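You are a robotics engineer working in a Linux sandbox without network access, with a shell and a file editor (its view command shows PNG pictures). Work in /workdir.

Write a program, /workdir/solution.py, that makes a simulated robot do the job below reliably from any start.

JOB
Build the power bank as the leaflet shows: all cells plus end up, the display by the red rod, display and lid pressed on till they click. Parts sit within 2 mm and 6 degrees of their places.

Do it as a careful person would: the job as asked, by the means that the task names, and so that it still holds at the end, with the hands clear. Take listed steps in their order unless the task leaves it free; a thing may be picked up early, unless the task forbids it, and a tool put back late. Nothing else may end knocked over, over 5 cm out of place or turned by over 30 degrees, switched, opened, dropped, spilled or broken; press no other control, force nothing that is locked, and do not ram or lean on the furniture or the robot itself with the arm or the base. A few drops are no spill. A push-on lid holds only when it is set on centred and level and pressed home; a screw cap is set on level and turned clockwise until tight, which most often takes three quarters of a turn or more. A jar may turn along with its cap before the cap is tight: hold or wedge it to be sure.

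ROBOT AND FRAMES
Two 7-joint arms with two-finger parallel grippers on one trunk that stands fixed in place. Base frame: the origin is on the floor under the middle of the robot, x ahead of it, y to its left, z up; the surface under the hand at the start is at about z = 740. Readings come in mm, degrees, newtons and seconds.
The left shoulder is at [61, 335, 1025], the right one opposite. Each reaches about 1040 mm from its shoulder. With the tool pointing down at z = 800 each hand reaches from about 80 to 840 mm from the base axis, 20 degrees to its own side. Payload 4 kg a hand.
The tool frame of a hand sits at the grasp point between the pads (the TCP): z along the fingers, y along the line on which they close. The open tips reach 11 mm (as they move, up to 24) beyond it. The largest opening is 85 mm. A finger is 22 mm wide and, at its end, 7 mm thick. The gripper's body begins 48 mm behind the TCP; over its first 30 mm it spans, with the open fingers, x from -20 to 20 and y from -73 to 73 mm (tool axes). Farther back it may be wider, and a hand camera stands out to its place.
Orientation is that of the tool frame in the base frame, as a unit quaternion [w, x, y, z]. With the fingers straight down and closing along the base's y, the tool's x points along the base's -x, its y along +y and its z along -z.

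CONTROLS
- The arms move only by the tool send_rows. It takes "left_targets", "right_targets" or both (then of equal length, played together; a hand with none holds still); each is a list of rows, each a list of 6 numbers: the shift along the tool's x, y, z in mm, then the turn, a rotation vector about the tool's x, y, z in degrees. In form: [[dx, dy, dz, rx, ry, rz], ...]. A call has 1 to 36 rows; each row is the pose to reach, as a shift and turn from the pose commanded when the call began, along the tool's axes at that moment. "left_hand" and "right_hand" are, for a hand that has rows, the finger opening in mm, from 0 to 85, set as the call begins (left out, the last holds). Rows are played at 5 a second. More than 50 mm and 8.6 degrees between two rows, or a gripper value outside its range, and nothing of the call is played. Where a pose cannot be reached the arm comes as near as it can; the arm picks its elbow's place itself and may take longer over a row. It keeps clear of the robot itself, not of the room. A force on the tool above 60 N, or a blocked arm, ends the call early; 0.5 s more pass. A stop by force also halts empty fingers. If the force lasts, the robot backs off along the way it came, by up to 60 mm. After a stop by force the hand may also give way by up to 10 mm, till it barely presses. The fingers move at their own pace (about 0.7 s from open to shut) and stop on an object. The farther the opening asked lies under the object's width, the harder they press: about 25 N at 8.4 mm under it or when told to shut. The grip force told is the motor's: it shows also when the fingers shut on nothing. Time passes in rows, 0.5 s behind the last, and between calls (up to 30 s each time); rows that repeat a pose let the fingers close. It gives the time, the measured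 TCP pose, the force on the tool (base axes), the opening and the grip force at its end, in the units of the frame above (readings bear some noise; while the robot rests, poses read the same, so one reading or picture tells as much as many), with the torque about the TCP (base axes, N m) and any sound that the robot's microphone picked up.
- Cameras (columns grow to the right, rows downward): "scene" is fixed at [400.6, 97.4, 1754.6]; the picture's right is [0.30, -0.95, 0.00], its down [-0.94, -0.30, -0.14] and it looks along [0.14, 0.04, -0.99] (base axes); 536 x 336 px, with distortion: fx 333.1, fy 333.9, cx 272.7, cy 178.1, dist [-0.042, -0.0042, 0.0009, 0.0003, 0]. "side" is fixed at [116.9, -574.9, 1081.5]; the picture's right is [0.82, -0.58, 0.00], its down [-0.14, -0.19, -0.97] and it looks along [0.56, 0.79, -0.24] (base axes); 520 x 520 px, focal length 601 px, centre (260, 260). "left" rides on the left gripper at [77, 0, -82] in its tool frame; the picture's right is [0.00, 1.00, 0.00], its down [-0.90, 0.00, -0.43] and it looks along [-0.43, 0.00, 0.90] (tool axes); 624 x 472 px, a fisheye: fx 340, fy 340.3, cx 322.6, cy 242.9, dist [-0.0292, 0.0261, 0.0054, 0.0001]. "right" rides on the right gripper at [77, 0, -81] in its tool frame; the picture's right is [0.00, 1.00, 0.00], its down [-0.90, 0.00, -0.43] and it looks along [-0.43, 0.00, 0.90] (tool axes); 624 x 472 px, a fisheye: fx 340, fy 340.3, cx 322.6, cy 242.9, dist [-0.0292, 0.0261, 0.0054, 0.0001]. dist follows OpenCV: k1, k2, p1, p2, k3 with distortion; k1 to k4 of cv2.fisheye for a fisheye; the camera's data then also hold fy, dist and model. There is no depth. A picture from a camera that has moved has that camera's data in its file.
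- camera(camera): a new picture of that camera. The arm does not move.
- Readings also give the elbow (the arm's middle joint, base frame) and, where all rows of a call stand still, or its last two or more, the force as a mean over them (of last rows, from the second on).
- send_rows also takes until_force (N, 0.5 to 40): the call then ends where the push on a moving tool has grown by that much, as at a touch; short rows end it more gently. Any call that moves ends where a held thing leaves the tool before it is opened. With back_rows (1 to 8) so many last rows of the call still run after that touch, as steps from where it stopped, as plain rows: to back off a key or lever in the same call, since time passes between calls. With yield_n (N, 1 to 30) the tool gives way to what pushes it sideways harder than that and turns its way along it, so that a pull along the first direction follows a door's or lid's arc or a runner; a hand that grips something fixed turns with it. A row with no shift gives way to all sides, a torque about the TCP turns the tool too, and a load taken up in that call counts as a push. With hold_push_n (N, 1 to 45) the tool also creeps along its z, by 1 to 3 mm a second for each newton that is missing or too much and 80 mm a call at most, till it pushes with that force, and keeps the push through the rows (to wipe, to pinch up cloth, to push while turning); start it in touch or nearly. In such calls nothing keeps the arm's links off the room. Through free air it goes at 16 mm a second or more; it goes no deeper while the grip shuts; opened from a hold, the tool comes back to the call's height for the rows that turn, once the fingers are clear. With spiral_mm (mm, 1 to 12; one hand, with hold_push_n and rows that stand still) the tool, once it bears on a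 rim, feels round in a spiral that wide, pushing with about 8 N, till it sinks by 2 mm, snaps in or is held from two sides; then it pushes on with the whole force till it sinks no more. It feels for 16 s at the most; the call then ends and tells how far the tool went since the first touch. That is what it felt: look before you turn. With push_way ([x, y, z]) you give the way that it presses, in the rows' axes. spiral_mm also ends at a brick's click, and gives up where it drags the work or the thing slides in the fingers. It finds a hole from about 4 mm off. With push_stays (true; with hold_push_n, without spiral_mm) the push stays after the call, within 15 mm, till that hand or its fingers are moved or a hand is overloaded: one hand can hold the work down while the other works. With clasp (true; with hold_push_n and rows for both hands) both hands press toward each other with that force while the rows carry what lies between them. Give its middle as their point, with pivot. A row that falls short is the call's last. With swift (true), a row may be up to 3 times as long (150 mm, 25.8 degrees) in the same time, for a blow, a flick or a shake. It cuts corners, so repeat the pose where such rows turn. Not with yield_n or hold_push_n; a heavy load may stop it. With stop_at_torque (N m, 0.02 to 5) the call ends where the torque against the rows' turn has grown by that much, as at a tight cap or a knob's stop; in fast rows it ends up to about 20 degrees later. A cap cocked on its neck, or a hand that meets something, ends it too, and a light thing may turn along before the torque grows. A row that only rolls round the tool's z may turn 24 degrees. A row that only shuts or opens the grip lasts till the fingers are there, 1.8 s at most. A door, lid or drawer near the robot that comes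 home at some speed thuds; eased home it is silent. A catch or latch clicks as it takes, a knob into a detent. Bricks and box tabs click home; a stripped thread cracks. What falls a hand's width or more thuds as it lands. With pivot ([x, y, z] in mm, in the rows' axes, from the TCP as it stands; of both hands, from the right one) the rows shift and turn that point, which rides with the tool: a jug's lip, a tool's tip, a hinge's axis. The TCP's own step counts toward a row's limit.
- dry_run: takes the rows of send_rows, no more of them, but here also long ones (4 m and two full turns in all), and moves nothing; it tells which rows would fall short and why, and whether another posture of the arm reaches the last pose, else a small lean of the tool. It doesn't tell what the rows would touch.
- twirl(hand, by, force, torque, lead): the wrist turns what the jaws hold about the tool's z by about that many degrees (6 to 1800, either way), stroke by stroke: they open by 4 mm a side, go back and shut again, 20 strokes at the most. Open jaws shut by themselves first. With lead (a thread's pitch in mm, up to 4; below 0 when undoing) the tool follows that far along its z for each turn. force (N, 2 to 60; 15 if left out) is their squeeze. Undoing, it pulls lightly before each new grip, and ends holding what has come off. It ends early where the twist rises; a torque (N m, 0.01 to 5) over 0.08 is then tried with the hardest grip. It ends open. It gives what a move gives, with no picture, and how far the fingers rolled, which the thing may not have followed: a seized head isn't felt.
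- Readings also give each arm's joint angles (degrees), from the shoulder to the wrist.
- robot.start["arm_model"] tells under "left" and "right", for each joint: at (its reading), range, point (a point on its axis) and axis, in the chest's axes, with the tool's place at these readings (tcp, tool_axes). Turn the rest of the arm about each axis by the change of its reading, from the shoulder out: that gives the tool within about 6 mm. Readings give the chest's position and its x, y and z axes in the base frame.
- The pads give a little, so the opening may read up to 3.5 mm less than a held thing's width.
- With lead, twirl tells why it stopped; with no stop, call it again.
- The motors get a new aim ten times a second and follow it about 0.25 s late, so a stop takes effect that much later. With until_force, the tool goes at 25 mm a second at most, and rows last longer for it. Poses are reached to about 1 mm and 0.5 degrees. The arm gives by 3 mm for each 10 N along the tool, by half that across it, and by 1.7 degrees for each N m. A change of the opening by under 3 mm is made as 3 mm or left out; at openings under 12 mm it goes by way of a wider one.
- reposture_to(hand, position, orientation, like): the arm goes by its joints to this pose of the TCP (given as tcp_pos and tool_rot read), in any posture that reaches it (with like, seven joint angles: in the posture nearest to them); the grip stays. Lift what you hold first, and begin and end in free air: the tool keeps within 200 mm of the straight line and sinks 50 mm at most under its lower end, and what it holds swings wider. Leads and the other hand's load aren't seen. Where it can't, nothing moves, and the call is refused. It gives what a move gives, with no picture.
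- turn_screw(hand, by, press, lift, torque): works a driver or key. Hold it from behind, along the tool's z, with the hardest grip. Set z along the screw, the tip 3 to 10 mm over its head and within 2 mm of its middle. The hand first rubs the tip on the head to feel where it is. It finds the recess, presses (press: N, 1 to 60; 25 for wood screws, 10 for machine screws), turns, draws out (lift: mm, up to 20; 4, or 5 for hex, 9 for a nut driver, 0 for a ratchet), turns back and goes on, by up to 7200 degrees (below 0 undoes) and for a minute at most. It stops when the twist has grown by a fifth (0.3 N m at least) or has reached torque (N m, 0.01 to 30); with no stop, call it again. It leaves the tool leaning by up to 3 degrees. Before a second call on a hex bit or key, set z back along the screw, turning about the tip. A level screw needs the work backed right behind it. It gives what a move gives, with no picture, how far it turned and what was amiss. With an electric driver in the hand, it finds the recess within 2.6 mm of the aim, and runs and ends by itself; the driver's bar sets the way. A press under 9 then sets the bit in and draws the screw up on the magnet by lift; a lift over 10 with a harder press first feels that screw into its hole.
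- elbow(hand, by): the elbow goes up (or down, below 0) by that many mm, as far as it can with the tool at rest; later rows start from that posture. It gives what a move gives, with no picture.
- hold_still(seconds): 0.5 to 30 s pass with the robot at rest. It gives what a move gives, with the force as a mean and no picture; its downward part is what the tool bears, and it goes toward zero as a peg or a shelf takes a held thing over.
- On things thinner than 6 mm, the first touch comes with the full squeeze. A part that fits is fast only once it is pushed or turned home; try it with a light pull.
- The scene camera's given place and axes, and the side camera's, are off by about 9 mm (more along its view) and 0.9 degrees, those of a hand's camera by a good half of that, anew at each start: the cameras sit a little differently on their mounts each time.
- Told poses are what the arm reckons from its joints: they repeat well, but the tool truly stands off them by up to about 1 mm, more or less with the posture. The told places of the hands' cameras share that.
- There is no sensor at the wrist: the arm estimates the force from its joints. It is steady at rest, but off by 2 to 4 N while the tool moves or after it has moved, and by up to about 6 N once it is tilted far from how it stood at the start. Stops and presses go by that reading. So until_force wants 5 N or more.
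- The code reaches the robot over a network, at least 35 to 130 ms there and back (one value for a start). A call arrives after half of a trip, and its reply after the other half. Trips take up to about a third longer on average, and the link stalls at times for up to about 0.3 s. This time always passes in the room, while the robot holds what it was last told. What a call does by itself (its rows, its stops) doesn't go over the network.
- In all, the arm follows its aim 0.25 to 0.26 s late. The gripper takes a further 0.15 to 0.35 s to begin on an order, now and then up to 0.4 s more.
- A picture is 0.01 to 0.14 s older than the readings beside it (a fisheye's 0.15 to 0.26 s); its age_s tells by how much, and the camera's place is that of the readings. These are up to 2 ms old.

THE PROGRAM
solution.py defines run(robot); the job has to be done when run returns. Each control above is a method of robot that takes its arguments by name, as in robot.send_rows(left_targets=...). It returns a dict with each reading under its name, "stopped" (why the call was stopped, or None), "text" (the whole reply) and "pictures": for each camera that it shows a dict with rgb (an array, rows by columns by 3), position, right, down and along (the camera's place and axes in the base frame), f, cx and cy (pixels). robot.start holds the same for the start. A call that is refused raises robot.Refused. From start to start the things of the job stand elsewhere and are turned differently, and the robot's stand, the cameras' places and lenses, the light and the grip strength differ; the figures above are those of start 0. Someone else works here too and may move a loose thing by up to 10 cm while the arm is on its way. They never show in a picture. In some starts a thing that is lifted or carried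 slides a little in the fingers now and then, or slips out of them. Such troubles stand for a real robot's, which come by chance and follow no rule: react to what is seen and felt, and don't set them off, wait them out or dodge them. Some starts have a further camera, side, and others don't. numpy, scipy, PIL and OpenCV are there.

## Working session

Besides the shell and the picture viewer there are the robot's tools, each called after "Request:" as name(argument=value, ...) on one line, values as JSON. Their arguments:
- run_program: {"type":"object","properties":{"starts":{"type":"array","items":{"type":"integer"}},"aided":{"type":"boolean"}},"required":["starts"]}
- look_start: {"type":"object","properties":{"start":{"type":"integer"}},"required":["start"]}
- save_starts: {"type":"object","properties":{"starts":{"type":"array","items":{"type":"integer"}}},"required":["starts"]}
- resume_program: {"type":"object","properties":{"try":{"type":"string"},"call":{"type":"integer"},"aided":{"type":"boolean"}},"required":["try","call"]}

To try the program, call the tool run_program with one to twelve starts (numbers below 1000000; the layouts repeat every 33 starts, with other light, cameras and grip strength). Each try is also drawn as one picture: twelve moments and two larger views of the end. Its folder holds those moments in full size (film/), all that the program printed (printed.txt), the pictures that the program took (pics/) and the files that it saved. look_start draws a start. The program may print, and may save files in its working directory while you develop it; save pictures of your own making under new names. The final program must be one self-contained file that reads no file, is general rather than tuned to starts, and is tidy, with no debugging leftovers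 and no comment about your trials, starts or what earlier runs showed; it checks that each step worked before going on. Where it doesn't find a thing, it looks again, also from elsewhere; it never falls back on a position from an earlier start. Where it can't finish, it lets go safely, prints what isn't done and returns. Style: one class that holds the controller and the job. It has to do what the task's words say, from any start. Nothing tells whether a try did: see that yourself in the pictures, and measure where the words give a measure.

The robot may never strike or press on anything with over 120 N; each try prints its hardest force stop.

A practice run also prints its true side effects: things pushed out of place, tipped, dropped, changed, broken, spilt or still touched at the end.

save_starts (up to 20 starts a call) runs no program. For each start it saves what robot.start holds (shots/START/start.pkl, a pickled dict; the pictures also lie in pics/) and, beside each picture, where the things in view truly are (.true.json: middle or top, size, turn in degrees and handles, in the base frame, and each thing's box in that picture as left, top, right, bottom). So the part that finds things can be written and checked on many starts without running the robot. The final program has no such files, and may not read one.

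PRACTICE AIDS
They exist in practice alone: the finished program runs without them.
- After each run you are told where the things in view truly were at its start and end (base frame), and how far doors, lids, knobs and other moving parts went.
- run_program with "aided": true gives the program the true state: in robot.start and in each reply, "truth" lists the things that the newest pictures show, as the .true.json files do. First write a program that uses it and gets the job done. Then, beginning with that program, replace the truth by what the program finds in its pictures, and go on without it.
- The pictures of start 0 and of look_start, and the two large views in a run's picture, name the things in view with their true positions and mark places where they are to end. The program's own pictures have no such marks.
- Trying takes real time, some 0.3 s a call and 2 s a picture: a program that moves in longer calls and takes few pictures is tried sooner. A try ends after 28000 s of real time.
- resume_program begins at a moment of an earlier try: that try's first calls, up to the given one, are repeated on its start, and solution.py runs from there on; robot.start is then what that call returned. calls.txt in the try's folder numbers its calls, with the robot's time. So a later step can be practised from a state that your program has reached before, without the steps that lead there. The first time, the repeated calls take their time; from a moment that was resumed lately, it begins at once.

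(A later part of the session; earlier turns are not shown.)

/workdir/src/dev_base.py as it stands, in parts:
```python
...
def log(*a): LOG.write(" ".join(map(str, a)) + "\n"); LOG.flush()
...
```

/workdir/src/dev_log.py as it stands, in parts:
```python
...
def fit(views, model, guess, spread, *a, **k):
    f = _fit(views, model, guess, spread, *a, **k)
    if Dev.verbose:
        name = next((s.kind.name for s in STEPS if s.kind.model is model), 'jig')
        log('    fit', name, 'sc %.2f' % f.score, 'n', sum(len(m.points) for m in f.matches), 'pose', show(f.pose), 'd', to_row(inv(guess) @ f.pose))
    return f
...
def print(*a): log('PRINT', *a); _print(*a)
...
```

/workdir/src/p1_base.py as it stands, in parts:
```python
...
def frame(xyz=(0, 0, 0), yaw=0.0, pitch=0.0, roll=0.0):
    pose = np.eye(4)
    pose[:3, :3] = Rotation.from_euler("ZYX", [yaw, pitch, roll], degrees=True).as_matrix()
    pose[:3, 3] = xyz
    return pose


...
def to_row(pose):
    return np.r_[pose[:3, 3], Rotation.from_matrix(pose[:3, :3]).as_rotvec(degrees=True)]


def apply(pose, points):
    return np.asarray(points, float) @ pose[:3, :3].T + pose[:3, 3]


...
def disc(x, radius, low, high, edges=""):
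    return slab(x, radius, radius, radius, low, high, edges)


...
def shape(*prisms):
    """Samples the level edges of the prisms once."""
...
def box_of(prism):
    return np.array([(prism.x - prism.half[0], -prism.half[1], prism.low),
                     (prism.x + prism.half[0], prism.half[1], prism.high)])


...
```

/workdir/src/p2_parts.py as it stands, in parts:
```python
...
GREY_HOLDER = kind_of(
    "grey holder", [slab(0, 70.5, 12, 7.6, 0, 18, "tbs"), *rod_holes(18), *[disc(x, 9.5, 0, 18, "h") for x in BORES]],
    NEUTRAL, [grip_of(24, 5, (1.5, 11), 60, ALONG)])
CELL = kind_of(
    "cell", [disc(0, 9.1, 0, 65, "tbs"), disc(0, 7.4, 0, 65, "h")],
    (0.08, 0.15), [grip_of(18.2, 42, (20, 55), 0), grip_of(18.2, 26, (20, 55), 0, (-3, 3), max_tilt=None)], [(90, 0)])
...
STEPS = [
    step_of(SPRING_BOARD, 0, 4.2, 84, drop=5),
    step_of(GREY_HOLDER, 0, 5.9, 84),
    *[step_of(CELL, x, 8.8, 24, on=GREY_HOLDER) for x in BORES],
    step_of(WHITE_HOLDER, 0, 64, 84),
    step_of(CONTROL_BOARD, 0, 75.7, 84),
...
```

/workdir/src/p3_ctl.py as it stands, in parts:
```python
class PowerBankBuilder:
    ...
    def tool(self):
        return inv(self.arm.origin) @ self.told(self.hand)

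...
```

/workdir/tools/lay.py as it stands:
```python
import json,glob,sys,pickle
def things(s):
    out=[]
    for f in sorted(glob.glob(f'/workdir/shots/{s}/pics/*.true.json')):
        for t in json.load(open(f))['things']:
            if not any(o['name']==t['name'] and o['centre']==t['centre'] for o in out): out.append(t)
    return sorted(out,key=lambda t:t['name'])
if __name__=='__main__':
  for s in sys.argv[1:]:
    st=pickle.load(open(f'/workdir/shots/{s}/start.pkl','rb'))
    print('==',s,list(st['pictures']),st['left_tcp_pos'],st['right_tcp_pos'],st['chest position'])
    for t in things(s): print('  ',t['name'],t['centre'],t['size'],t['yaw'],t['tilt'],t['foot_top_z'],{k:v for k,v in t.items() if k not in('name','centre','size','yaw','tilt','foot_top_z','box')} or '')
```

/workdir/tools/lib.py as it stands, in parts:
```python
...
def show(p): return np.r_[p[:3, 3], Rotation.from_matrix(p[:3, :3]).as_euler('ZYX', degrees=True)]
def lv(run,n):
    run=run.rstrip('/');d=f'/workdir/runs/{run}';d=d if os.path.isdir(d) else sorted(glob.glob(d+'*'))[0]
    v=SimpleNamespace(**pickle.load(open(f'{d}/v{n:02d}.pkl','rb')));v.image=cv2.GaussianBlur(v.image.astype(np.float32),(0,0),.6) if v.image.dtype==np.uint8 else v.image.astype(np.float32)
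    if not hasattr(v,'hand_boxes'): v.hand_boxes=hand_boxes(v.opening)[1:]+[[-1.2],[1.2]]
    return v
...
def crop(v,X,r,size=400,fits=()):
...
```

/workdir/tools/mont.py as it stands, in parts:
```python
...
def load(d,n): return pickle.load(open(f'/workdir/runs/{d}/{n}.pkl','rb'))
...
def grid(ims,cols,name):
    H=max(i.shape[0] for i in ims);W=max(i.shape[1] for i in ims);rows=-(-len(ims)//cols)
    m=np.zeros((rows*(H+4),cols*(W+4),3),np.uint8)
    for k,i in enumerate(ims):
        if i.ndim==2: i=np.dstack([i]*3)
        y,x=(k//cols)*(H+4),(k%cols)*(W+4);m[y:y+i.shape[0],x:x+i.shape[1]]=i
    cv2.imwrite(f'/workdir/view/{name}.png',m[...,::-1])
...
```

```bash
cd /workdir/runs/019_start0; wc log.txt; head -95 log.txt | grep -v "      T" | cut -c1-200
```

```text
  769 13063 68522 log.txt
  mv r call 2 t 6 [ 330.  -417.8  243.4   -0. ] e [ 0.   -0.82  0.1 ]    F [-0.7, 1.5, 0.7] o 85.3  load None
  view 0 t 13
  view 1 t 17
  view 2 t 21
  view 3 t 24
  view 4 t 30
  view 5 t 34
  view 6 t 38
  view 7 t 41
  view 8 t 44
  view 9 t 48
CAL left [570.58 130.84 756.53 -90.04   0.     0.  ] [ 6.38 -5.37  5.55  0.3   0.4   0.04]
  mv r call 34 t 57 [ 48.68 -54.33 134.8  133.38] e [-0.55 -1.57  0.92]    F [-1.7, 1.5, 0.0] o 85.3  load None
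  view 10 t 58
  mv r call 37 t 62 [-42.91 -58.1  134.6   53.02] e [0.07 0.58 1.29]    F [-1.5, -0.3, -0.3] o 85.3  load None
  view 11 t 63
  view 12 t 66
  view 13 t 75
  view 14 t 78
  view 15 t 83
  view 16 t 86
  view 17 t 90
  view 18 t 93
CAL right [570.45 130.16 756.46 -89.99   0.     0.  ] [ 1.91  2.5  -3.32 -1.02  0.13  0.29]
STOCK 46s
    white holder True [-214.96    9.87  -10.24    0.05    0.15    0.3 ] sc 0.81 st 0.03 m 1.53
    sleeve True [-162.25  159.6   -11.33  137.11    0.04    0.01] sc 0.69 st 0.01 m 1.51
    cell True [304.2  -62.25 -10.48   0.    -0.13  -0.34] sc 0.72 st 0.02 m 1.49
    control board True [  90.09  103.    -10.69 -110.81    0.22    0.07] sc 0.84 st 0.01 m 1.43
    lid True [-289.88  -88.31  -10.88   66.75   -0.06   -0.21] sc 0.73 st 0.03 m 1.39
    grey holder True [-284.35  171.51  -10.27   69.84    0.03    0.01] sc 0.76 st 0.01 m 1.39
    cell True [270.14  -5.12 -10.63  -0.    -0.02  -0.15] sc 0.63 st 0.02 m 1.38
    button True [ 38.96  74.84 -10.73   0.     0.     0.01] sc 0.70 st 0.04 m 1.37
    cell True [215.21  -4.85 -10.6   -0.    -0.02   0.04] sc 0.60 st 0.02 m 1.34
    cell True [215.34 -59.58 -10.61  -0.    -0.1    0.28] sc 0.61 st 0.01 m 1.31
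    cell True [ 160.64 -102.24  -10.53    0.     -0.15   -0.17] sc 0.68 st 0.03 m 1.30
    cell True [160.19  -5.19 -10.57   0.     0.02  -0.18] sc 0.54 st 0.01 m 1.27
    spring board True [215.2  110.13  -3.05   0.03  -0.01  -0.04] sc 0.72 st 0.10 m 1.25
    display True [ 243.16  190.1   -10.25 -161.29   -0.04    0.08] sc 0.70 st 0.01 m 1.03
PLAN 0 spring board call 61 ('spring board', 'right', (0, 0, 0, 0), 0, 'gap 33.6', 'direct') 0s
  view 19 t 127
    fit spring board sc 0.45 n 454 pose [215.79 109.57 -10.43  -0.13   0.01  -0.  ] d [ 0.59 -0.56  0.07 -0.    0.01 -0.16]
    fit spring board sc 0.73 n 454 pose [214.86 109.89  -3.41  -0.    -0.1   -0.01] d [-0.34 -0.23  0.09 -0.01 -0.1  -0.03]
  mv r call 65 t 128 [214.68 110.32 130.54 179.91] e [ 0.14  0.43 -0.31]    F [-2.6, 1.5, -0.1] o 36.8  load None
  mv r call 66 t 134 [214.98 109.82  17.44 179.91] e [-0.16 -0.07 -0.1 ] 9   F [-2.6, 0.1, 0.9] o 36.8  load None
  mv r call 67 t 135 [215.08 109.82  17.34 179.91] e [-0.26 -0.07  0.01]    F [-2.7, -0.1, 1.0] o 22.0  load None
  view 20 t 136
    fit spring board sc 0.68 n 406 pose [215.18 109.86  -3.06   0.03  -0.22   0.16] d [ 0.35  0.01  0.35  0.07 -0.46  0.13]
  HAND spring board [ 0.35  0.01  0.35  0.07 -0.46  0.13]
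  view 21 t 141
    fit spring board sc 0.70 n 406 pose [ -0.2  -30.15  92.98  -0.04   0.3    0.08] d [-0.01  0.02  0.14  0.07  0.09 -0.04]
    fit spring board sc 0.52 n 406 pose [ -0.3  -30.22  92.01  -0.14   1.74   0.  ] d [-0.11 -0.05  2.17 -0.    1.53 -0.14]
    fit spring board sc 0.44 n 407 pose [ -0.35 -30.58  89.    -0.39   3.24  -0.01] d [-0.16 -0.41  2.16 -0.01  3.03 -0.39]
    fit spring board sc 0.34 n 406 pose [ -0.01 -30.12  84.88   0.52   2.14   0.01] d [ 0.18  0.05  1.04 -0.01  1.93  0.52]
  HAND spring board [-0.01  0.02  0.14  0.07  0.09 -0.04]
    fit jig sc 0.79 n 359 pose [-0.16  0.19 -0.09  0.01 -0.03 -0.01] d [-0.16  0.19 -0.09 -0.01 -0.03  0.01]
  mv r call 74 t 143 [ -0.54  -0.05 112.84 179.83] e [ 0.43 -0.27  0.34]    F [-0.5, -0.8, 0.3] o 22.0  load [-0.64 -0.03 92.58 -0.08  0.11  0.14]
  mv r call 75 t 150 [  0.46   0.45  28.44 179.83] e [-0.56  0.23 -0.57] 6   F [-1.1, 0.1, 1.6] o 22.0  load [ 0.34  0.44  8.18 -0.08  0.19  0.06]
  LOWER spring board (-1, (0, 0)) True
  mv r call 76 t 152 [  0.56   0.45  28.34 179.83] e [-0.66  0.23 -0.47]    F [-1.1, 0.1, 0.5] o 32.1  load None
  mv r call 79 t 156 [  0.16   0.15 130.44 179.83] e [-0.13 -0.06 -0.18]    F [-1.7, 0.8, -0.7] o 85.3  load None
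  view 22 t 157
    fit jig sc 0.81 n 736 pose [ 0.09 -0.04  0.12 -0.06 -0.01 -0.04] d [ 0.09 -0.04  0.12 -0.04 -0.01 -0.06]
    fit spring board sc 0.78 n 454 pose [ 0.11  0.44  5.19  0.02  0.05 -0.02] d [0.02 0.47 0.87 0.03 0.06 0.08]
    fit spring board sc 0.78 n 454 pose [-0.    0.44  5.65  0.    0.3   0.  ] d [-0.1   0.48 -2.66  0.05  0.31  0.06]
    fit spring board sc 0.77 n 454 pose [-0.12  0.44  6.1  -0.01  0.54  0.03] d [-0.21  0.48 -6.22  0.08  0.55  0.05]
  SEATED spring board True
PLAN 1 grey holder call 81 ('grey holder', 'left', (0, 0, 0, 0), 0, 'gap 14.4', 'direct') 0s
  mv r call 82 t 161 [ 548.43 -240.42  245.04   89.88] e [ 0.1  -0.33 -1.5 ]    F [-0.7, 0.6, 0.2] o 85.3  load None
  view 23 t 165
    fit grey holder sc 0.89 n 597 pose [-284.    171.46  -10.46   69.85    0.05   -0.02] d [ 0.07 -0.35  0.04 -0.02  0.05  0.01]
  mv l call 86 t 167 [-283.87  171.74  130.57   70.  ] e [ 0.28  0.03 -0.34]    F [-0.6, 1.0, -1.1] o 37.9  load None
  mv l call 87 t 172 [-283.77  171.64   19.17   70.  ] e [ 0.23  0.16 -0.47] 9   F [-0.1, 0.2, -1.1] o 37.9  load None
  mv l call 88 t 174 [-283.77  171.64   19.27   70.  ] e [ 0.23  0.16 -0.57]    F [0.1, 0.3, -1.1] o 23.9  load None
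  view 24 t 175
    fit grey holder sc 0.86 n 543 pose [-283.9   171.39  -10.   -110.14   -0.02   -0.13] d [ 0.16  0.02  0.46 -0.03 -0.2  -0.17]
  HAND grey holder [ 0.16  0.02  0.46 -0.03 -0.2  -0.17]
  view 25 t 181
```

```bash
cd /workdir; cat > tools/k.sh <<'E'
# key lines of a run: k.sh 019_start0 [from-pattern] [to-pattern]
grep -E "^(PLAN|PRINT|STOCK|CAL|Traceback|[A-Za-z]*Error)|STOP|LOWER|SEATED.*False|snap|thud|HEARD" /workdir/runs/$1/log.txt | grep -v "LOWER.*(-1, (0, 0)) True" | cut -c1-${2:-190}
E
bash tools/k.sh 019_start0
```

```text
CAL left [570.58 130.84 756.53 -90.04   0.     0.  ] [ 6.38 -5.37  5.55  0.3   0.4   0.04]
CAL right [570.45 130.16 756.46 -89.99   0.     0.  ] [ 1.91  2.5  -3.32 -1.02  0.13  0.29]
STOCK 46s
PLAN 0 spring board call 61 ('spring board', 'right', (0, 0, 0, 0), 0, 'gap 33.6', 'direct') 0s
PLAN 1 grey holder call 81 ('grey holder', 'left', (0, 0, 0, 0), 0, 'gap 14.4', 'direct') 0s
PLAN 2 cell call 102 ('cell', 'left', (0, 0, 0, 0), 0, 'gap 14.8', 'direct') 1s
PLAN 3 cell call 123 ('cell', 'left', (0, 0, 0, 0), 0, 'gap 25.8', 'direct') 0s
  mv l call 138 t 253 [ -34.76    0.7    91.47 -179.97] e [ -0.53   0.09 -13.75] 6 STOP  F [0.7, 0.3, 0.6] o 18.3  load [-31.51   0.71  21.34   0.03   0.14   0.02]
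  mv l call 141 t 256 [ -34.76    0.9    91.47 -179.97] e [  0.39   0.31 -14.57] 8 STOP  F [1.0, 0.3, 0.6] o 18.3  load [-31.52   0.93  22.18   0.03  -0.5    0.03]
  LOWER cell (-1, (0, 0)) False
  mv l call 150 t 271 [-35.66   1.1   91.57 179.88] e [  0.21   0.36 -13.88] 6 STOP  F [-1.0, 0.1, 1.2] o 18.3  load [-31.88   0.7   21.22  -0.13  -0.13  -0.28]
  mv l call 153 t 274 [ -34.36    1.     91.67 -179.96] e [  0.08   0.28 -15.03] 8 STOP  F [0.1, -1.4, 0.8] o 18.3  load [-31.36   0.88  22.38   0.03  -0.29  -0.08]
  LOWER cell (1, (0, 0)) False
  LOWER cell (-1, (1.2, 0)) True
PLAN 4 cell call 168 ('cell', 'left', (0, 0, 0, 0), 0, 'gap 14.9', 'direct') 0s
  mv l call 183 t 320 [-15.06   1.11  90.87 179.88] e [ -0.86  -0.12 -13.2 ] 6 STOP  F [0.3, 0.7, -0.6] o 18.3  load [-10.4    0.41  20.71  -0.12   0.02  -0.23]
  mv l call 186 t 322 [-14.96   1.21  90.87 179.88] e [ -1.3   -0.1  -12.95] 8 STOP  F [0.0, 1.4, 0.1] o 18.3  load [-10.5    0.58  20.44  -0.12   0.42  -0.12]
  LOWER cell (-1, (0, 0)) False
  mv l call 195 t 338 [ -16.36    1.31   90.57 -179.64] e [ -0.22   0.15 -12.88] 6 STOP  F [-0.2, 0.6, 0.0] o 18.3  load [-11.09   1.16  20.1    0.37  -0.16   0.22]
  mv l call 198 t 340 [-16.26   1.51  90.57 179.88] e [ -0.09   0.46 -13.08] 8 STOP  F [-0.6, 1.5, 0.3] o 18.3  load [-10.96   1.41  20.3   -0.11  -0.34   0.21]
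  LOWER cell (1, (0, 0)) False
  mv l call 207 t 355 [-14.96   0.91  90.77 179.88] e [  0.07  -0.24 -12.88] 6 STOP  F [-0.4, 0.3, -0.5] o 18.3  load [-10.06   0.29  20.45  -0.12   0.01  -0.14]
  mv l call 210 t 358 [-14.86   1.11  90.77 179.88] e [ -0.14   0.05 -12.77] 8 STOP  F [-0.5, 0.3, -0.5] o 18.3  load [-9.96  0.56 20.33 -0.12  0.09 -0.14]
  LOWER cell (-1, (1.2, 0)) False
  mv l call 219 t 373 [-16.46   1.61  90.67 179.88] e [ -0.63   0.52 -12.82] 6 STOP  F [-0.3, -1.7, 0.5] o 18.3  load [-11.46   1.47  20.44  -0.11  -0.13   0.2 ]
  mv l call 222 t 376 [-16.46   1.51  90.67 179.88] e [ -1.12   0.47 -12.39] 8 STOP  F [-0.9, 0.1, 0.2] o 18.3  load [-11.4    1.19  20.    -0.12   0.18   0.01]
  LOWER cell (-1, (-1.2, 0)) False
  mv l call 231 t 391 [ -15.56    1.81   90.77 -179.96] e [ -0.68  -0.21 -13.1 ] 6 STOP  F [0.3, -1.2, 0.5] o 18.3  load [-10.37   1.36  20.36   0.05  -0.14  -0.11]
  mv l call 234 t 394 [ -15.56    2.01   90.77 -179.96] e [ -0.61   0.03 -13.17] 8 STOP  F [-0.3, -0.5, 0.5] o 18.3  load [-10.57   1.47  20.41   0.04  -0.03  -0.23]
  LOWER cell (1, (0, 1.2)) False
  mv l call 243 t 409 [ -15.46    0.21   90.47 -179.96] e [ -0.9    0.12 -12.91] 6 STOP  F [0.3, 0.5, -0.5] o 18.3  load [-10.77   0.26  19.99   0.05   0.29   0.33]
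  mv l call 246 t 412 [ -15.46    0.41   90.47 -179.96] e [ -0.94   0.38 -12.88] 8 STOP  F [1.0, 0.4, -0.2] o 18.3  load [-10.77   0.44  19.96   0.05   0.32   0.28]
  LOWER cell (1, (0, -1.2)) False
PRINT Setback: the cell does not go into its seat
PLAN 4 cell call 258 ('cell', 'left', (0, 0, 0, 0), 0, 'gap 25.7', 'direct') 0s
PLAN 5 cell call 279 ('cell', 'left', (0, 0, 0, 0), 0, 'gap 31.4', 'direct') 0s
PLAN 6 cell call 300 ('cell', 'left', (0, 0, 0, 0), 0, 'gap 31.4', 'direct') 0s
PLAN 7 cell call 321 ('cell', 'left', (0, 0, 0, 0), 0, 'gap 34.9', 'direct') 0s
PLAN 8 white holder call 342 ('white holder', 'left', (0, 0, 0, 0), 0, 'gap 25.1', 'direct') 0s
  mv l call 356 t 584 [  -1.16    0.62   89.97 -179.96] e [ 0.41  0.65 -2.18] 6 STOP  F [-0.2, 0.2, 0.6] o 23.9  load [-0.46  0.81 64.55 -0.15 -0.1   0.14]
PLAN 9 control board call 362 ('control board', 'left', (0, 0, 0, 0), 0, 'gap 30.4', 'direct') 0s
PLAN 10 display call 382 ('display', 'right', (0, 0, 0, 0), -7, 'gap 25.8', 'direct') 0s
PRINT Setback: the fingers missed the display
PLAN 10 display call 392 ('display', 'right', (0, 0, 0, 0), -7, 'gap 26.0', 'direct') 0s
PRINT Setback: the display does not lie where it was seen
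STOCK 15s
PLAN 10 display call 423 ('display', 'right', (0, 0, 0, 0), -7, 'gap 18.2', 'direct') 0s
  mv r call 439 t 728 [  41.66    1.74  113.54 -179.68] e [ 0.52  0.9  -5.03] 6 STOP  F [-1.6, -0.1, 1.6] o 16.0  load [41.41  1.54 85.    0.22  0.22 -0.17]
  mv r call 448 t 742 [ 41.66   0.44 114.34 179.67] e [  0.34   0.44 -13.13] 13 STOP  F [-1.1, 0.2, 2.8] o 0.0  load None
  mv r call 449 t 745 [  41.96    0.34  112.84 -179.84] e [  0.04   0.34 -11.63] 17   F [-2.3, -0.8, 17.7] o 0.0 snap load None
PLAN 11 button call 453 ('button', 'left', (0, 0, 0, 0), 0, 'gap 15.2', 'direct') 0s
PLAN 12 sleeve call 474 ('sleeve', 'left', (0, 0, 0, 0), 0, 'gap 69.0', 'direct') 0s
PLAN 13 lid call 496 ('lid', 'left', (0, 0, 0, 180), 0, 'gap 49.9', 'direct') 0s
  mv l call 516 t 858 [ -6.76   0.72 116.57   0.36] e [  0.24  -0.72 -11.85] 13 STOP  F [-0.3, 2.0, 0.7] o 0.0  load None
  mv l call 517 t 861 [ -6.66   0.82 114.87  -0.13] e [  0.34  -0.82 -10.15] 17   F [-2.1, 0.6, 16.5] o 0.0 snap load None
```

```bash
cd /workdir/runs/019_start0; awk '/^PLAN 4 cell call 168/,/LOWER/' log.txt | cut -c1-190; awk '/^PLAN 5/,/^PLAN 6/' log.txt | cut -c1-190
```

```text
PLAN 4 cell call 168 ('cell', 'left', (0, 0, 0, 0), 0, 'gap 14.9', 'direct') 0s
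  view 41 t 300
    fit cell sc 0.55 n 202 pose [215.23  -4.13 -10.59  -0.    -0.11   0.36] d [ 0.03  0.72 -0.09  0.36 -0.11 -0.  ]
  mv l call 172 t 301 [ 215.04   -4.55  129.47 -179.88] e [ 0.07 -0.01  0.82]    F [0.3, -0.7, -1.8] o 32.8  load None
  mv l call 173 t 305 [ 214.64   -5.15   55.37 -179.88] e [ 0.47 -0.61  0.44] 9   F [-0.3, 0.9, -0.1] o 32.8  load None
  mv l call 174 t 306 [ 214.74   -5.25   55.77 -179.88] e [ 0.37 -0.71  0.04]    F [-0.5, 0.8, 0.3] o 18.3  load None
  view 42 t 307
    fit cell sc 0.51 n 136 pose [217.66  -4.9  -10.57   0.15  -1.47   0.23] d [ 2.67  0.2   0.02  0.2  -1.57 -0.  ]
  HAND cell [ 2.67  0.2   0.02  0.2  -1.57 -0.  ]
  view 43 t 312
      T cell [-11.13 -49.59 126.47] 0.0 2
    fit cell sc 0.65 n 136 pose [-10.86 -49.12  90.75  -0.01   2.27   0.22] d [-0.15  0.03 -2.82  0.24  2.19 -0.  ]
    fit cell sc 0.67 n 139 pose [-10.69 -49.16  89.66  -0.01   2.89   0.28] d [ 0.02 -0.01 -0.91  0.3   2.81  0.  ]
    fit cell sc 0.45 n 141 pose [-10.51 -49.11  89.2   -0.02  -0.76  -0.23] d [ 0.19  0.04  1.63 -0.21 -0.84 -0.  ]
    fit cell sc 0.40 n 143 pose [-10.59 -49.11  87.06  -0.02   1.12  -0.01] d [ 0.11  0.04  2.49  0.01  1.04 -0.  ]
  HAND cell [ 0.03 -0.01 -3.91  0.3   2.81  0.  ]
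    fit jig sc 0.74 n 436 pose [-0.19 -0.16  0.03 -0.01 -0.05 -0.04] d [-0.19 -0.16  0.03 -0.04 -0.05 -0.01]
    fit grey holder sc 0.82 n 493 pose [-0.54  0.68  6.1  -0.07 -0.07 -0.11] d [-0.34  0.83  0.17 -0.07 -0.02 -0.06]
  mv l call 182 t 317 [-15.66   0.91 101.37 179.88] e [ 0.03 -0.2  -0.02] 9   F [0.0, 0.8, -0.9] o 18.3  load [-11.     0.21  31.21  -0.12   0.02  -0.23]
  mv l call 183 t 320 [-15.06   1.11  90.87 179.88] e [ -0.86  -0.12 -13.2 ] 6 STOP  F [0.3, 0.7, -0.6] o 18.3  load [-10.4    0.41  20.71  -0.12   0.02  -0.23]
  view 44 t 321
      T cell [-13.16   0.41  56.47] 0.0 1
    fit cell sc 0.43 n 139 pose [-10.47   0.54  20.44  -0.13   0.4   -0.08] d [ 0.    0.07 -0.26  0.11  0.24  0.  ]
    fit cell sc 0.33 n 141 pose [-10.45   0.54  18.33  -0.13   1.21  -0.04] d [ 0.02  0.07  0.64  0.14  1.05 -0.  ]
    fit cell sc 0.30 n 143 pose [-10.44   0.57  15.93  -0.13   0.68  -0.17] d [ 0.04  0.1   1.23  0.01  0.52 -0.  ]
    fit cell sc 0.24 n 153 pose [-10.48   0.59  11.22  -0.13  -0.31  -0.16] d [-0.01  0.13 -0.47  0.02 -0.47  0.  ]
  HAND cell [ 0.    0.07 -0.26  0.11  0.24  0.  ]
  mv l call 186 t 322 [-14.96   1.21  90.87 179.88] e [ -1.3   -0.1  -12.95] 8 STOP  F [0.0, 1.4, 0.1] o 18.3  load [-10.5    0.58  20.44  -0.12   0.42  -0.12]
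  view 45 t 323
    fit cell sc 0.44 n 139 pose [-10.49   0.8   20.41  -0.13   0.44  -0.05] d [ 0.    0.07 -0.02  0.03  0.03  0.  ]
    fit cell sc 0.33 n 143 pose [-10.51   0.78  17.51  -0.13   1.9    0.05] d [-0.01  0.05  0.07  0.13  1.49 -0.  ]
    fit cell sc 0.29 n 143 pose [-10.45   0.8   15.67  -0.13   0.88  -0.09] d [ 0.03  0.07  1.24 -0.    0.47  0.  ]
    fit cell sc 0.26 n 151 pose [-10.53   0.8   10.68  -0.13  -0.01  -0.05] d [-0.03  0.07 -0.75  0.03 -0.43 -0.  ]
  HAND cell [ 0.    0.07 -0.02  0.03  0.03  0.  ]
  LOWER cell (-1, (0, 0)) False
PLAN 5 cell call 279 ('cell', 'left', (0, 0, 0, 0), 0, 'gap 31.4', 'direct') 0s
  view 66 t 469
    fit cell sc 0.61 n 202 pose [ 160.31 -101.74  -10.62   -0.     -0.14    0.26] d [-0.33  0.5  -0.12  0.26 -0.14 -0.  ]
    fit cell sc 0.12 n 203 pose [159.39 -99.93  -6.74  -0.07  -0.06  49.67] d [-1.25  2.83 -0.66 -0.69 -0.09  0.  ]
  mv l call 283 t 471 [ 160.6  -102.18  130.27 -179.96] e [-0.45 -0.14  0.01]    F [-0.1, 0.5, -0.5] o 32.8  load None
  mv l call 284 t 474 [ 160.7  -101.68   55.97 -179.96] e [-0.55  0.36 -0.18] 9   F [-0.1, 0.6, -0.9] o 32.8  load None
  mv l call 285 t 476 [ 160.8  -101.68   55.97 -179.96] e [-0.65  0.36 -0.18]    F [-0.1, 0.5, -0.8] o 18.1  load None
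  view 67 t 477
    fit cell sc 0.58 n 136 pose [ 161.15 -101.48  -10.6     0.13    0.02    0.04] d [ 0.8   0.07  0.02 -0.07  0.19 -0.  ]
  HAND cell [ 0.8   0.07  0.02 -0.07  0.19 -0.  ]
  view 68 t 482
      T cell [ 10.87 -49.57 125.47] 108.0 0
    fit cell sc 0.62 n 135 pose [ 10.7  -49.66  93.27   0.12  -0.16  -0.08] d [ 0.01 -0.15  0.36 -0.1  -0.2   0.  ]
    fit cell sc 0.62 n 137 pose [ 10.88 -49.65  92.58   0.12  -0.45  -0.13] d [ 0.18 -0.14  2.68 -0.15 -0.5  -0.  ]
    fit cell sc 0.44 n 139 pose [ 10.8  -49.6   90.13   0.12   0.85   0.08] d [ 0.11 -0.09  3.23  0.06  0.81  0.  ]
    fit cell sc 0.33 n 151 pose [ 10.71 -49.56  82.59   0.12  -0.31   0.05] d [ 0.02 -0.05 -1.32  0.03 -0.35 -0.  ]
  HAND cell [ 0.01 -0.15  0.36 -0.1  -0.2   0.  ]
    fit jig sc 0.77 n 488 pose [-0.19 -0.17 -0.1   0.13 -0.07 -0.06] d [-0.19 -0.17 -0.1  -0.06 -0.07  0.13]
    fit grey holder sc 0.82 n 439 pose [-0.56  0.67  6.27  0.   -0.14 -0.14] d [-0.37  0.83  0.47 -0.07 -0.06 -0.13]
  mv l call 293 t 486 [   9.24    0.43   96.87 -179.96] e [ 0.44 -0.14  0.73] 9   F [0.4, 0.4, -1.3] o 18.1  load [ 9.58  0.34 30.67  0.04 -0.17 -0.17]
  mv l call 294 t 490 [   9.84    0.93   75.47 -179.96] e [-0.16  0.37 -1.57] 6   F [-0.7, 1.3, 3.3] o 18.1  load [10.28  0.94  9.27  0.04 -0.25 -0.09]
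  LOWER cell (-1, (0, 0)) True
  mv l call 295 t 492 [   9.84    0.93   75.47 -179.96] e [-0.16  0.37 -1.57]    F [0.2, 0.9, -0.9] o 28.0  load None
  mv l call 297 t 494 [  10.04    0.63  130.67 -179.97] e [-0.39  0.17 -0.42]    F [-0.1, 0.7, -1.1] o 28.0  load None
  mv l call 298 t 496 [   9.84    0.63  130.37 -179.96] e [-0.12  0.13 -0.04]    F [-0.2, 0.7, -1.1] o 85.3  load None
  view 69 t 497
      T cell [ 9.84  0.43 41.47] 108.0 0
    fit jig sc 0.79 n 550 pose [-0.05  0.14  0.18 -0.    0.03 -0.05] d [-0.05  0.14  0.18 -0.05  0.03 -0.  ]
    fit cell sc 0.58 n 116 pose [10.29  0.41  8.11 -0.    0.04 -0.35] d [-0.07  0.27 -0.87 -0.3   0.01 -0.  ]
    fit cell sc 0.37 n 120 pose [10.13  0.15 12.14 -0.   -0.23 -0.24] d [-0.23  0.01 -0.83 -0.19 -0.26  0.  ]
    fit cell sc 0.36 n 128 pose [10.42  0.31 16.76 -0.    0.19 -0.47] d [ 0.06  0.16 -0.22 -0.41  0.16  0.  ]
  SEATED cell True
PLAN 6 cell call 300 ('cell', 'left', (0, 0, 0, 0), 0, 'gap 31.4', 'direct') 0s
```

```bash
cd /workdir/tools; cat > t.py <<'E'
from lib import *
ims=[]
for n in (42,43,67,68):
    v=lv('019',n);P=v.tool@v.load[1]
    if n==43: P=v.tool@lv('019',42).load[1]
    f=fit([v],CELL.model,P,(.01,)*6,(2,));print(f.score)
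    ims.append(crop(v,apply(P,(0,0,50)),110,460,[f]))
grid(ims,4,'a')
E
python3 t.py
```

```text
0.35141432045156623
0.41851769881317824
0.4134560988365914
0.5726931964305308
```

View /workdir/view/a.png

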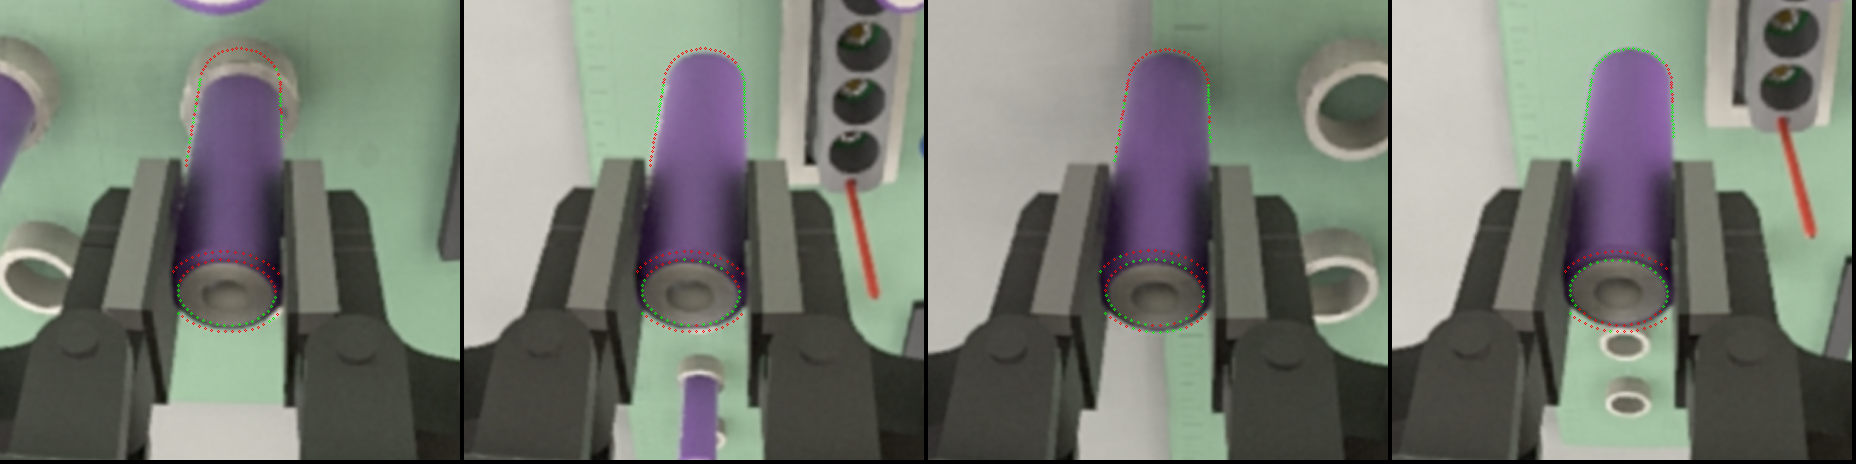

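```bash
cd /workdir/tools; cat > t.py <<'E'
from lib import *
M=shape(disc(0,9.0,1,64,"tbs"),disc(0,7.4,0,65,"h"),disc(0,3.3,0,65,"h"))
ims=[]
for n in (68,):
    v=lv('019',n);P=v.tool@v.load[1]
    f=fit([v],M,P,(.5,.3,1,.5,1,.5),(3,2,2));print(f.score,to_row(inv(P)@f.pose))
    ims.append(crop(v,apply(P,(0,0,65)),35,460,[f]));ims.append(crop(v,apply(P,(0,0,5)),35,460,[f]))
v=lv('019',66);f=fit([v],M,frame((160.3,-101.7,-10.5)),(1,1,.3,.3,.3,1));print(f.score,show(f.pose));ims.append(crop(v,apply(f.pose,(0,0,45)),55,460,[f]))
v=lv('019',69);f=fit([v],M,frame((10.3,.4,8.8)),(1,1,.3,.3,.3,1),blockers=[(STEPS[1].pose,box_of(GREY_HOLDER.body))]);print(f.score,show(f.pose));ims.append(crop(v,apply(f.pose,(0,0,45)),65,460,[f]))
grid(ims,4,'a')
E
python3 t.py; cd ../runs/019_start0; awk '/^PLAN 10 display call 382/,/^PLAN 11/' log.txt | grep -v "fit jig"| cut -c1-190
```

```text
0.6599111438126497 [-0.19 -0.16 -0.61 -0.06  0.59 -0.  ]
0.6691134004200258 [ 160.3  -101.94  -10.49    0.      0.1     0.12]
0.5471704357577771 [ 9.95  0.87  8.78  0.   -0.02 -0.  ]
PLAN 10 display call 382 ('display', 'right', (0, 0, 0, 0), -7, 'gap 25.8', 'direct') 0s
  mv l call 383 t 628 [-287.71 -241.86  243.97   90.15] e [-1.1  0.8 -0.5]    F [2.0, 0.2, 0.4] o 85.3  load None
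  view 86 t 632
    fit display sc 0.60 n 237 pose [ 243.06  189.6   -10.51 -160.97    0.01    0.02] d [ 0.25  0.44 -0.01  0.02  0.01  0.33]
    fit display sc 0.55 n 237 pose [243.14 189.66 -10.51  18.85   0.    -0.03] d [-0.15 -0.41 -0.01 -0.03  0.    0.14]
  mv r call 387 t 634 [244.89 187.32 130.94  19.09] e [ 0.99 -0.22  0.03]    F [-1.5, 1.3, 0.9] o 30.4  load None
  mv r call 388 t 639 [245.49 186.62  16.94  19.08] e [1.33 0.72 0.62] 9   F [-2.4, 0.8, 1.0] o 30.4  load None
  mv r call 389 t 640 [244.79 187.82  20.84  19.08] e [ 1.06 -1.11 -3.09]    F [-2.7, 0.4, 4.5] o 0.0  load None
PRINT Setback: the fingers missed the display
  mv r call 390 t 642 [244.49 187.32  19.94  19.06] e [ 0.61 -0.63 -2.24]    F [-2.9, -0.5, 5.7] o 9.7  load None
  mv r call 391 t 643 [245.29 186.82  42.74  19.06] e [ 1.2   0.37 -0.15]    F [-2.2, 0.7, 1.0] o 9.9  load None
PLAN 10 display call 392 ('display', 'right', (0, 0, 0, 0), -7, 'gap 26.0', 'direct') 0s
  view 87 t 648
      T display [241.19 196.52  -6.46] 202.0 0
    fit display sc 0.30 n 237 pose [ 243.48  189.67  -10.51 -163.04    0.      0.  ] d [-0.42  0.07 -0.01  0.    0.   -2.07]
    fit display sc 0.28 n 237 pose [243.22 189.49 -10.51  17.14  -0.    -0.  ] d [ 0.12 -0.15 -0.01 -0.   -0.   -1.89]
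PRINT Setback: the display does not lie where it was seen
  mv r call 396 t 649 [244.39 187.22 130.84  19.06] e [ 0.48 -0.27  0.14]    F [-1.6, 0.5, 1.5] o 85.3  load None
  mv r call 398 t 651 [244.49 187.22 181.34  19.11] e [ 0.48 -0.25 -0.36]    F [-2.3, 1.9, 1.0] o 85.3  load None
  view 88 t 656
  view 89 t 660
  view 90 t 663
  view 91 t 666
  view 92 t 674
  view 93 t 677
  view 94 t 680
  view 95 t 684
STOCK 15s
    sleeve True [-162.46  159.79  -11.38  137.04   -0.11    0.05] sc 0.81 st 0.01 m 1.63
    lid True [-290.13  -88.28  -10.65   66.76   -0.13   -0.11] sc 0.72 st 0.02 m 1.37
    button True [ 38.67  75.12 -10.83  -0.     0.    -0.02] sc 0.63 st 0.02 m 1.20
    display True [ 240.93  197.14  -10.38 -158.3    -0.02    0.05] sc 0.70 st 0.01 m 1.03
PLAN 10 display call 423 ('display', 'right', (0, 0, 0, 0), -7, 'gap 18.2', 'direct') 0s
  view 96 t 706
    fit display sc 0.62 n 237 pose [ 241.34  196.94  -10.51 -157.53    0.01    0.05] d [-0.3   0.34 -0.01  0.05  0.01  0.77]
    fit display sc 0.59 n 237 pose [239.61 196.24 -10.5   22.52   0.    -0.05] d [-1.56 -0.35  0.   -0.05  0.    0.82]
  mv r call 428 t 708 [241.99 194.32 130.94  22.38] e [-0.39 -0.28  0.04]    F [-1.8, 0.7, 0.8] o 29.5  load None
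  mv r call 429 t 713 [242.39 193.82  17.44  22.38] e [-0.22  0.35  0.16] 9   F [-1.7, 1.5, 1.2] o 29.5  load None
  mv r call 430 t 715 [242.39 193.82  17.64  22.38] e [-0.22  0.33 -0.04]    F [-1.7, 1.3, 1.4] o 16.0  load None
  view 97 t 716
    fit display sc 0.47 n 180 pose [ 241.21  197.14  -10.52 -157.61   -0.03   -7.07] d [ 0.06 -0.01 -0.    0.03 -0.05 -0.03]
  HAND display [ 0.06 -0.01 -0.    0.03 -0.05 -0.03]
  mv r call 435 t 723 [ 42.36 -31.76 120.94 179.67] e [-0.18  0.62  0.44]    F [-1.9, 1.3, 0.7] o 16.0  load [ 42.12 -31.85  92.56  -0.36   0.11  -0.14]
  view 98 t 724
      T display [ 42.16 -32.46  96.54] 0.0 6
    fit display sc 0.51 n 180 pose [ 41.6  -32.1   92.4   -0.27   0.23  -0.06] d [ 0.02 -0.07 -0.17  0.04  0.03 -0.07]
    fit display sc 0.45 n 182 pose [ 41.64 -32.24  90.17  -0.18   1.94  -0.04] d [ 0.07 -0.21  0.6   0.06  1.74  0.02]
    fit display sc 0.47 n 184 pose [ 41.52 -32.31  85.72  -0.24  -1.3    0.  ] d [-0.06 -0.28 -0.85  0.1  -1.5  -0.04]
    fit display sc 0.45 n 201 pose [ 41.55 -32.31  84.    -0.25  -1.2    0.01] d [-0.03 -0.28  0.44  0.11 -1.4  -0.05]
  HAND display [ 0.02 -0.07 -0.17  0.04  0.03 -0.07]
    fit control board sc 0.74 n 348 pose [ 0.04  0.6  76.17  0.17 -0.01  0.01] d [ 0.04  0.67  0.5   0.01 -0.01  0.15]
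  mv r call 438 t 726 [  43.16    0.74  121.64 -179.85] e [-0.98 -0.1   0.37]    F [-2.0, 0.0, -0.4] o 16.0  load [42.99  0.54 93.1   0.06  0.06 -0.17]
  mv r call 439 t 728 [  41.66    1.74  113.54 -179.68] e [ 0.52  0.9  -5.03] 6 STOP  F [-1.6, -0.1, 1.6] o 16.0  load [41.41  1.54 85.    0.22  0.22 -0.17]
  view 99 t 729
      T display [42.16  0.54 89.54] 0.0 6
    fit display sc 0.50 n 181 pose [41.52  0.68 84.94  0.16  0.16 -0.01] d [ 0.01 -0.03  0.04  0.04 -0.06 -0.05]
    fit display sc 0.45 n 182 pose [41.55  0.58 82.15  0.21  0.11 -0.  ] d [ 0.04 -0.12  0.25  0.05 -0.11 -0.01]
    fit display sc 0.49 n 186 pose [41.46  0.51 78.14  0.19 -1.06  0.02] d [-0.05 -0.19 -0.76  0.07 -1.28 -0.03]
    fit display sc 0.45 n 201 pose [41.49  0.51 76.39  0.17 -1.1   0.03] d [-0.02 -0.19  0.49  0.08 -1.32 -0.05]
  HAND display [ 0.01 -0.03  0.04  0.04 -0.06 -0.05]
  mv r call 442 t 731 [  41.86    0.74  113.34 -179.68] e [ 0.34 -0.14 -4.86] 8   F [-1.4, 1.0, 6.4] o 16.0  load [41.7   0.76 84.83  0.17  0.    0.35]
  LOWER display (-1, (0, 0)) True
  mv r call 443 t 733 [  42.46    0.24  112.84 -179.68] e [-0.25 -0.65 -4.36]    F [-1.2, 0.3, 0.5] o 26.0  load None
  mv r call 445 t 735 [  41.96    0.24  158.44 -179.68] e [ 0.57 -0.46 -0.13]    F [-1.8, -0.6, 1.2] o 26.0  load None
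  mv r call 447 t 738 [ 42.56  -0.36 117.84 179.83] e [-0.56 -0.36  0.37] 9   F [-1.0, 1.0, 1.4] o 0.0  load None
  mv r call 448 t 742 [ 41.66   0.44 114.34 179.67] e [  0.34   0.44 -13.13] 13 STOP  F [-1.1, 0.2, 2.8] o 0.0  load None
  mv r call 449 t 745 [  41.96    0.34  112.84 -179.84] e [  0.04   0.34 -11.63] 17   F [-2.3, -0.8, 17.7] o 0.0 snap load None
  mv r call 451 t 748 [  42.66   -0.46  150.94 -179.84] e [-0.28 -0.28  0.34]    F [-2.0, -0.1, -0.8] o 84.8  load None
  view 100 t 749
      T display [42.16  0.54 85.54] 1.0 0
    fit display sc 0.69 n 218 pose [42.05  0.66 81.43  0.36 -0.27 -0.02] d [ 0.13  0.55  0.71 -0.02 -0.27  0.38]
    fit display sc 0.70 n 218 pose [41.69  0.67 82.37  0.38  0.28  0.01] d [-0.22  0.56 -2.34 -0.    0.28  0.4 ]
    fit display sc 0.50 n 218 pose [41.92  0.36 89.46  0.34 -0.17  0.01] d [ 0.01  0.25  0.75  0.   -0.17  0.36]
  SEATED display True
PLAN 11 button call 453 ('button', 'left', (0, 0, 0, 0), 0, 'gap 15.2', 'direct') 0s
```

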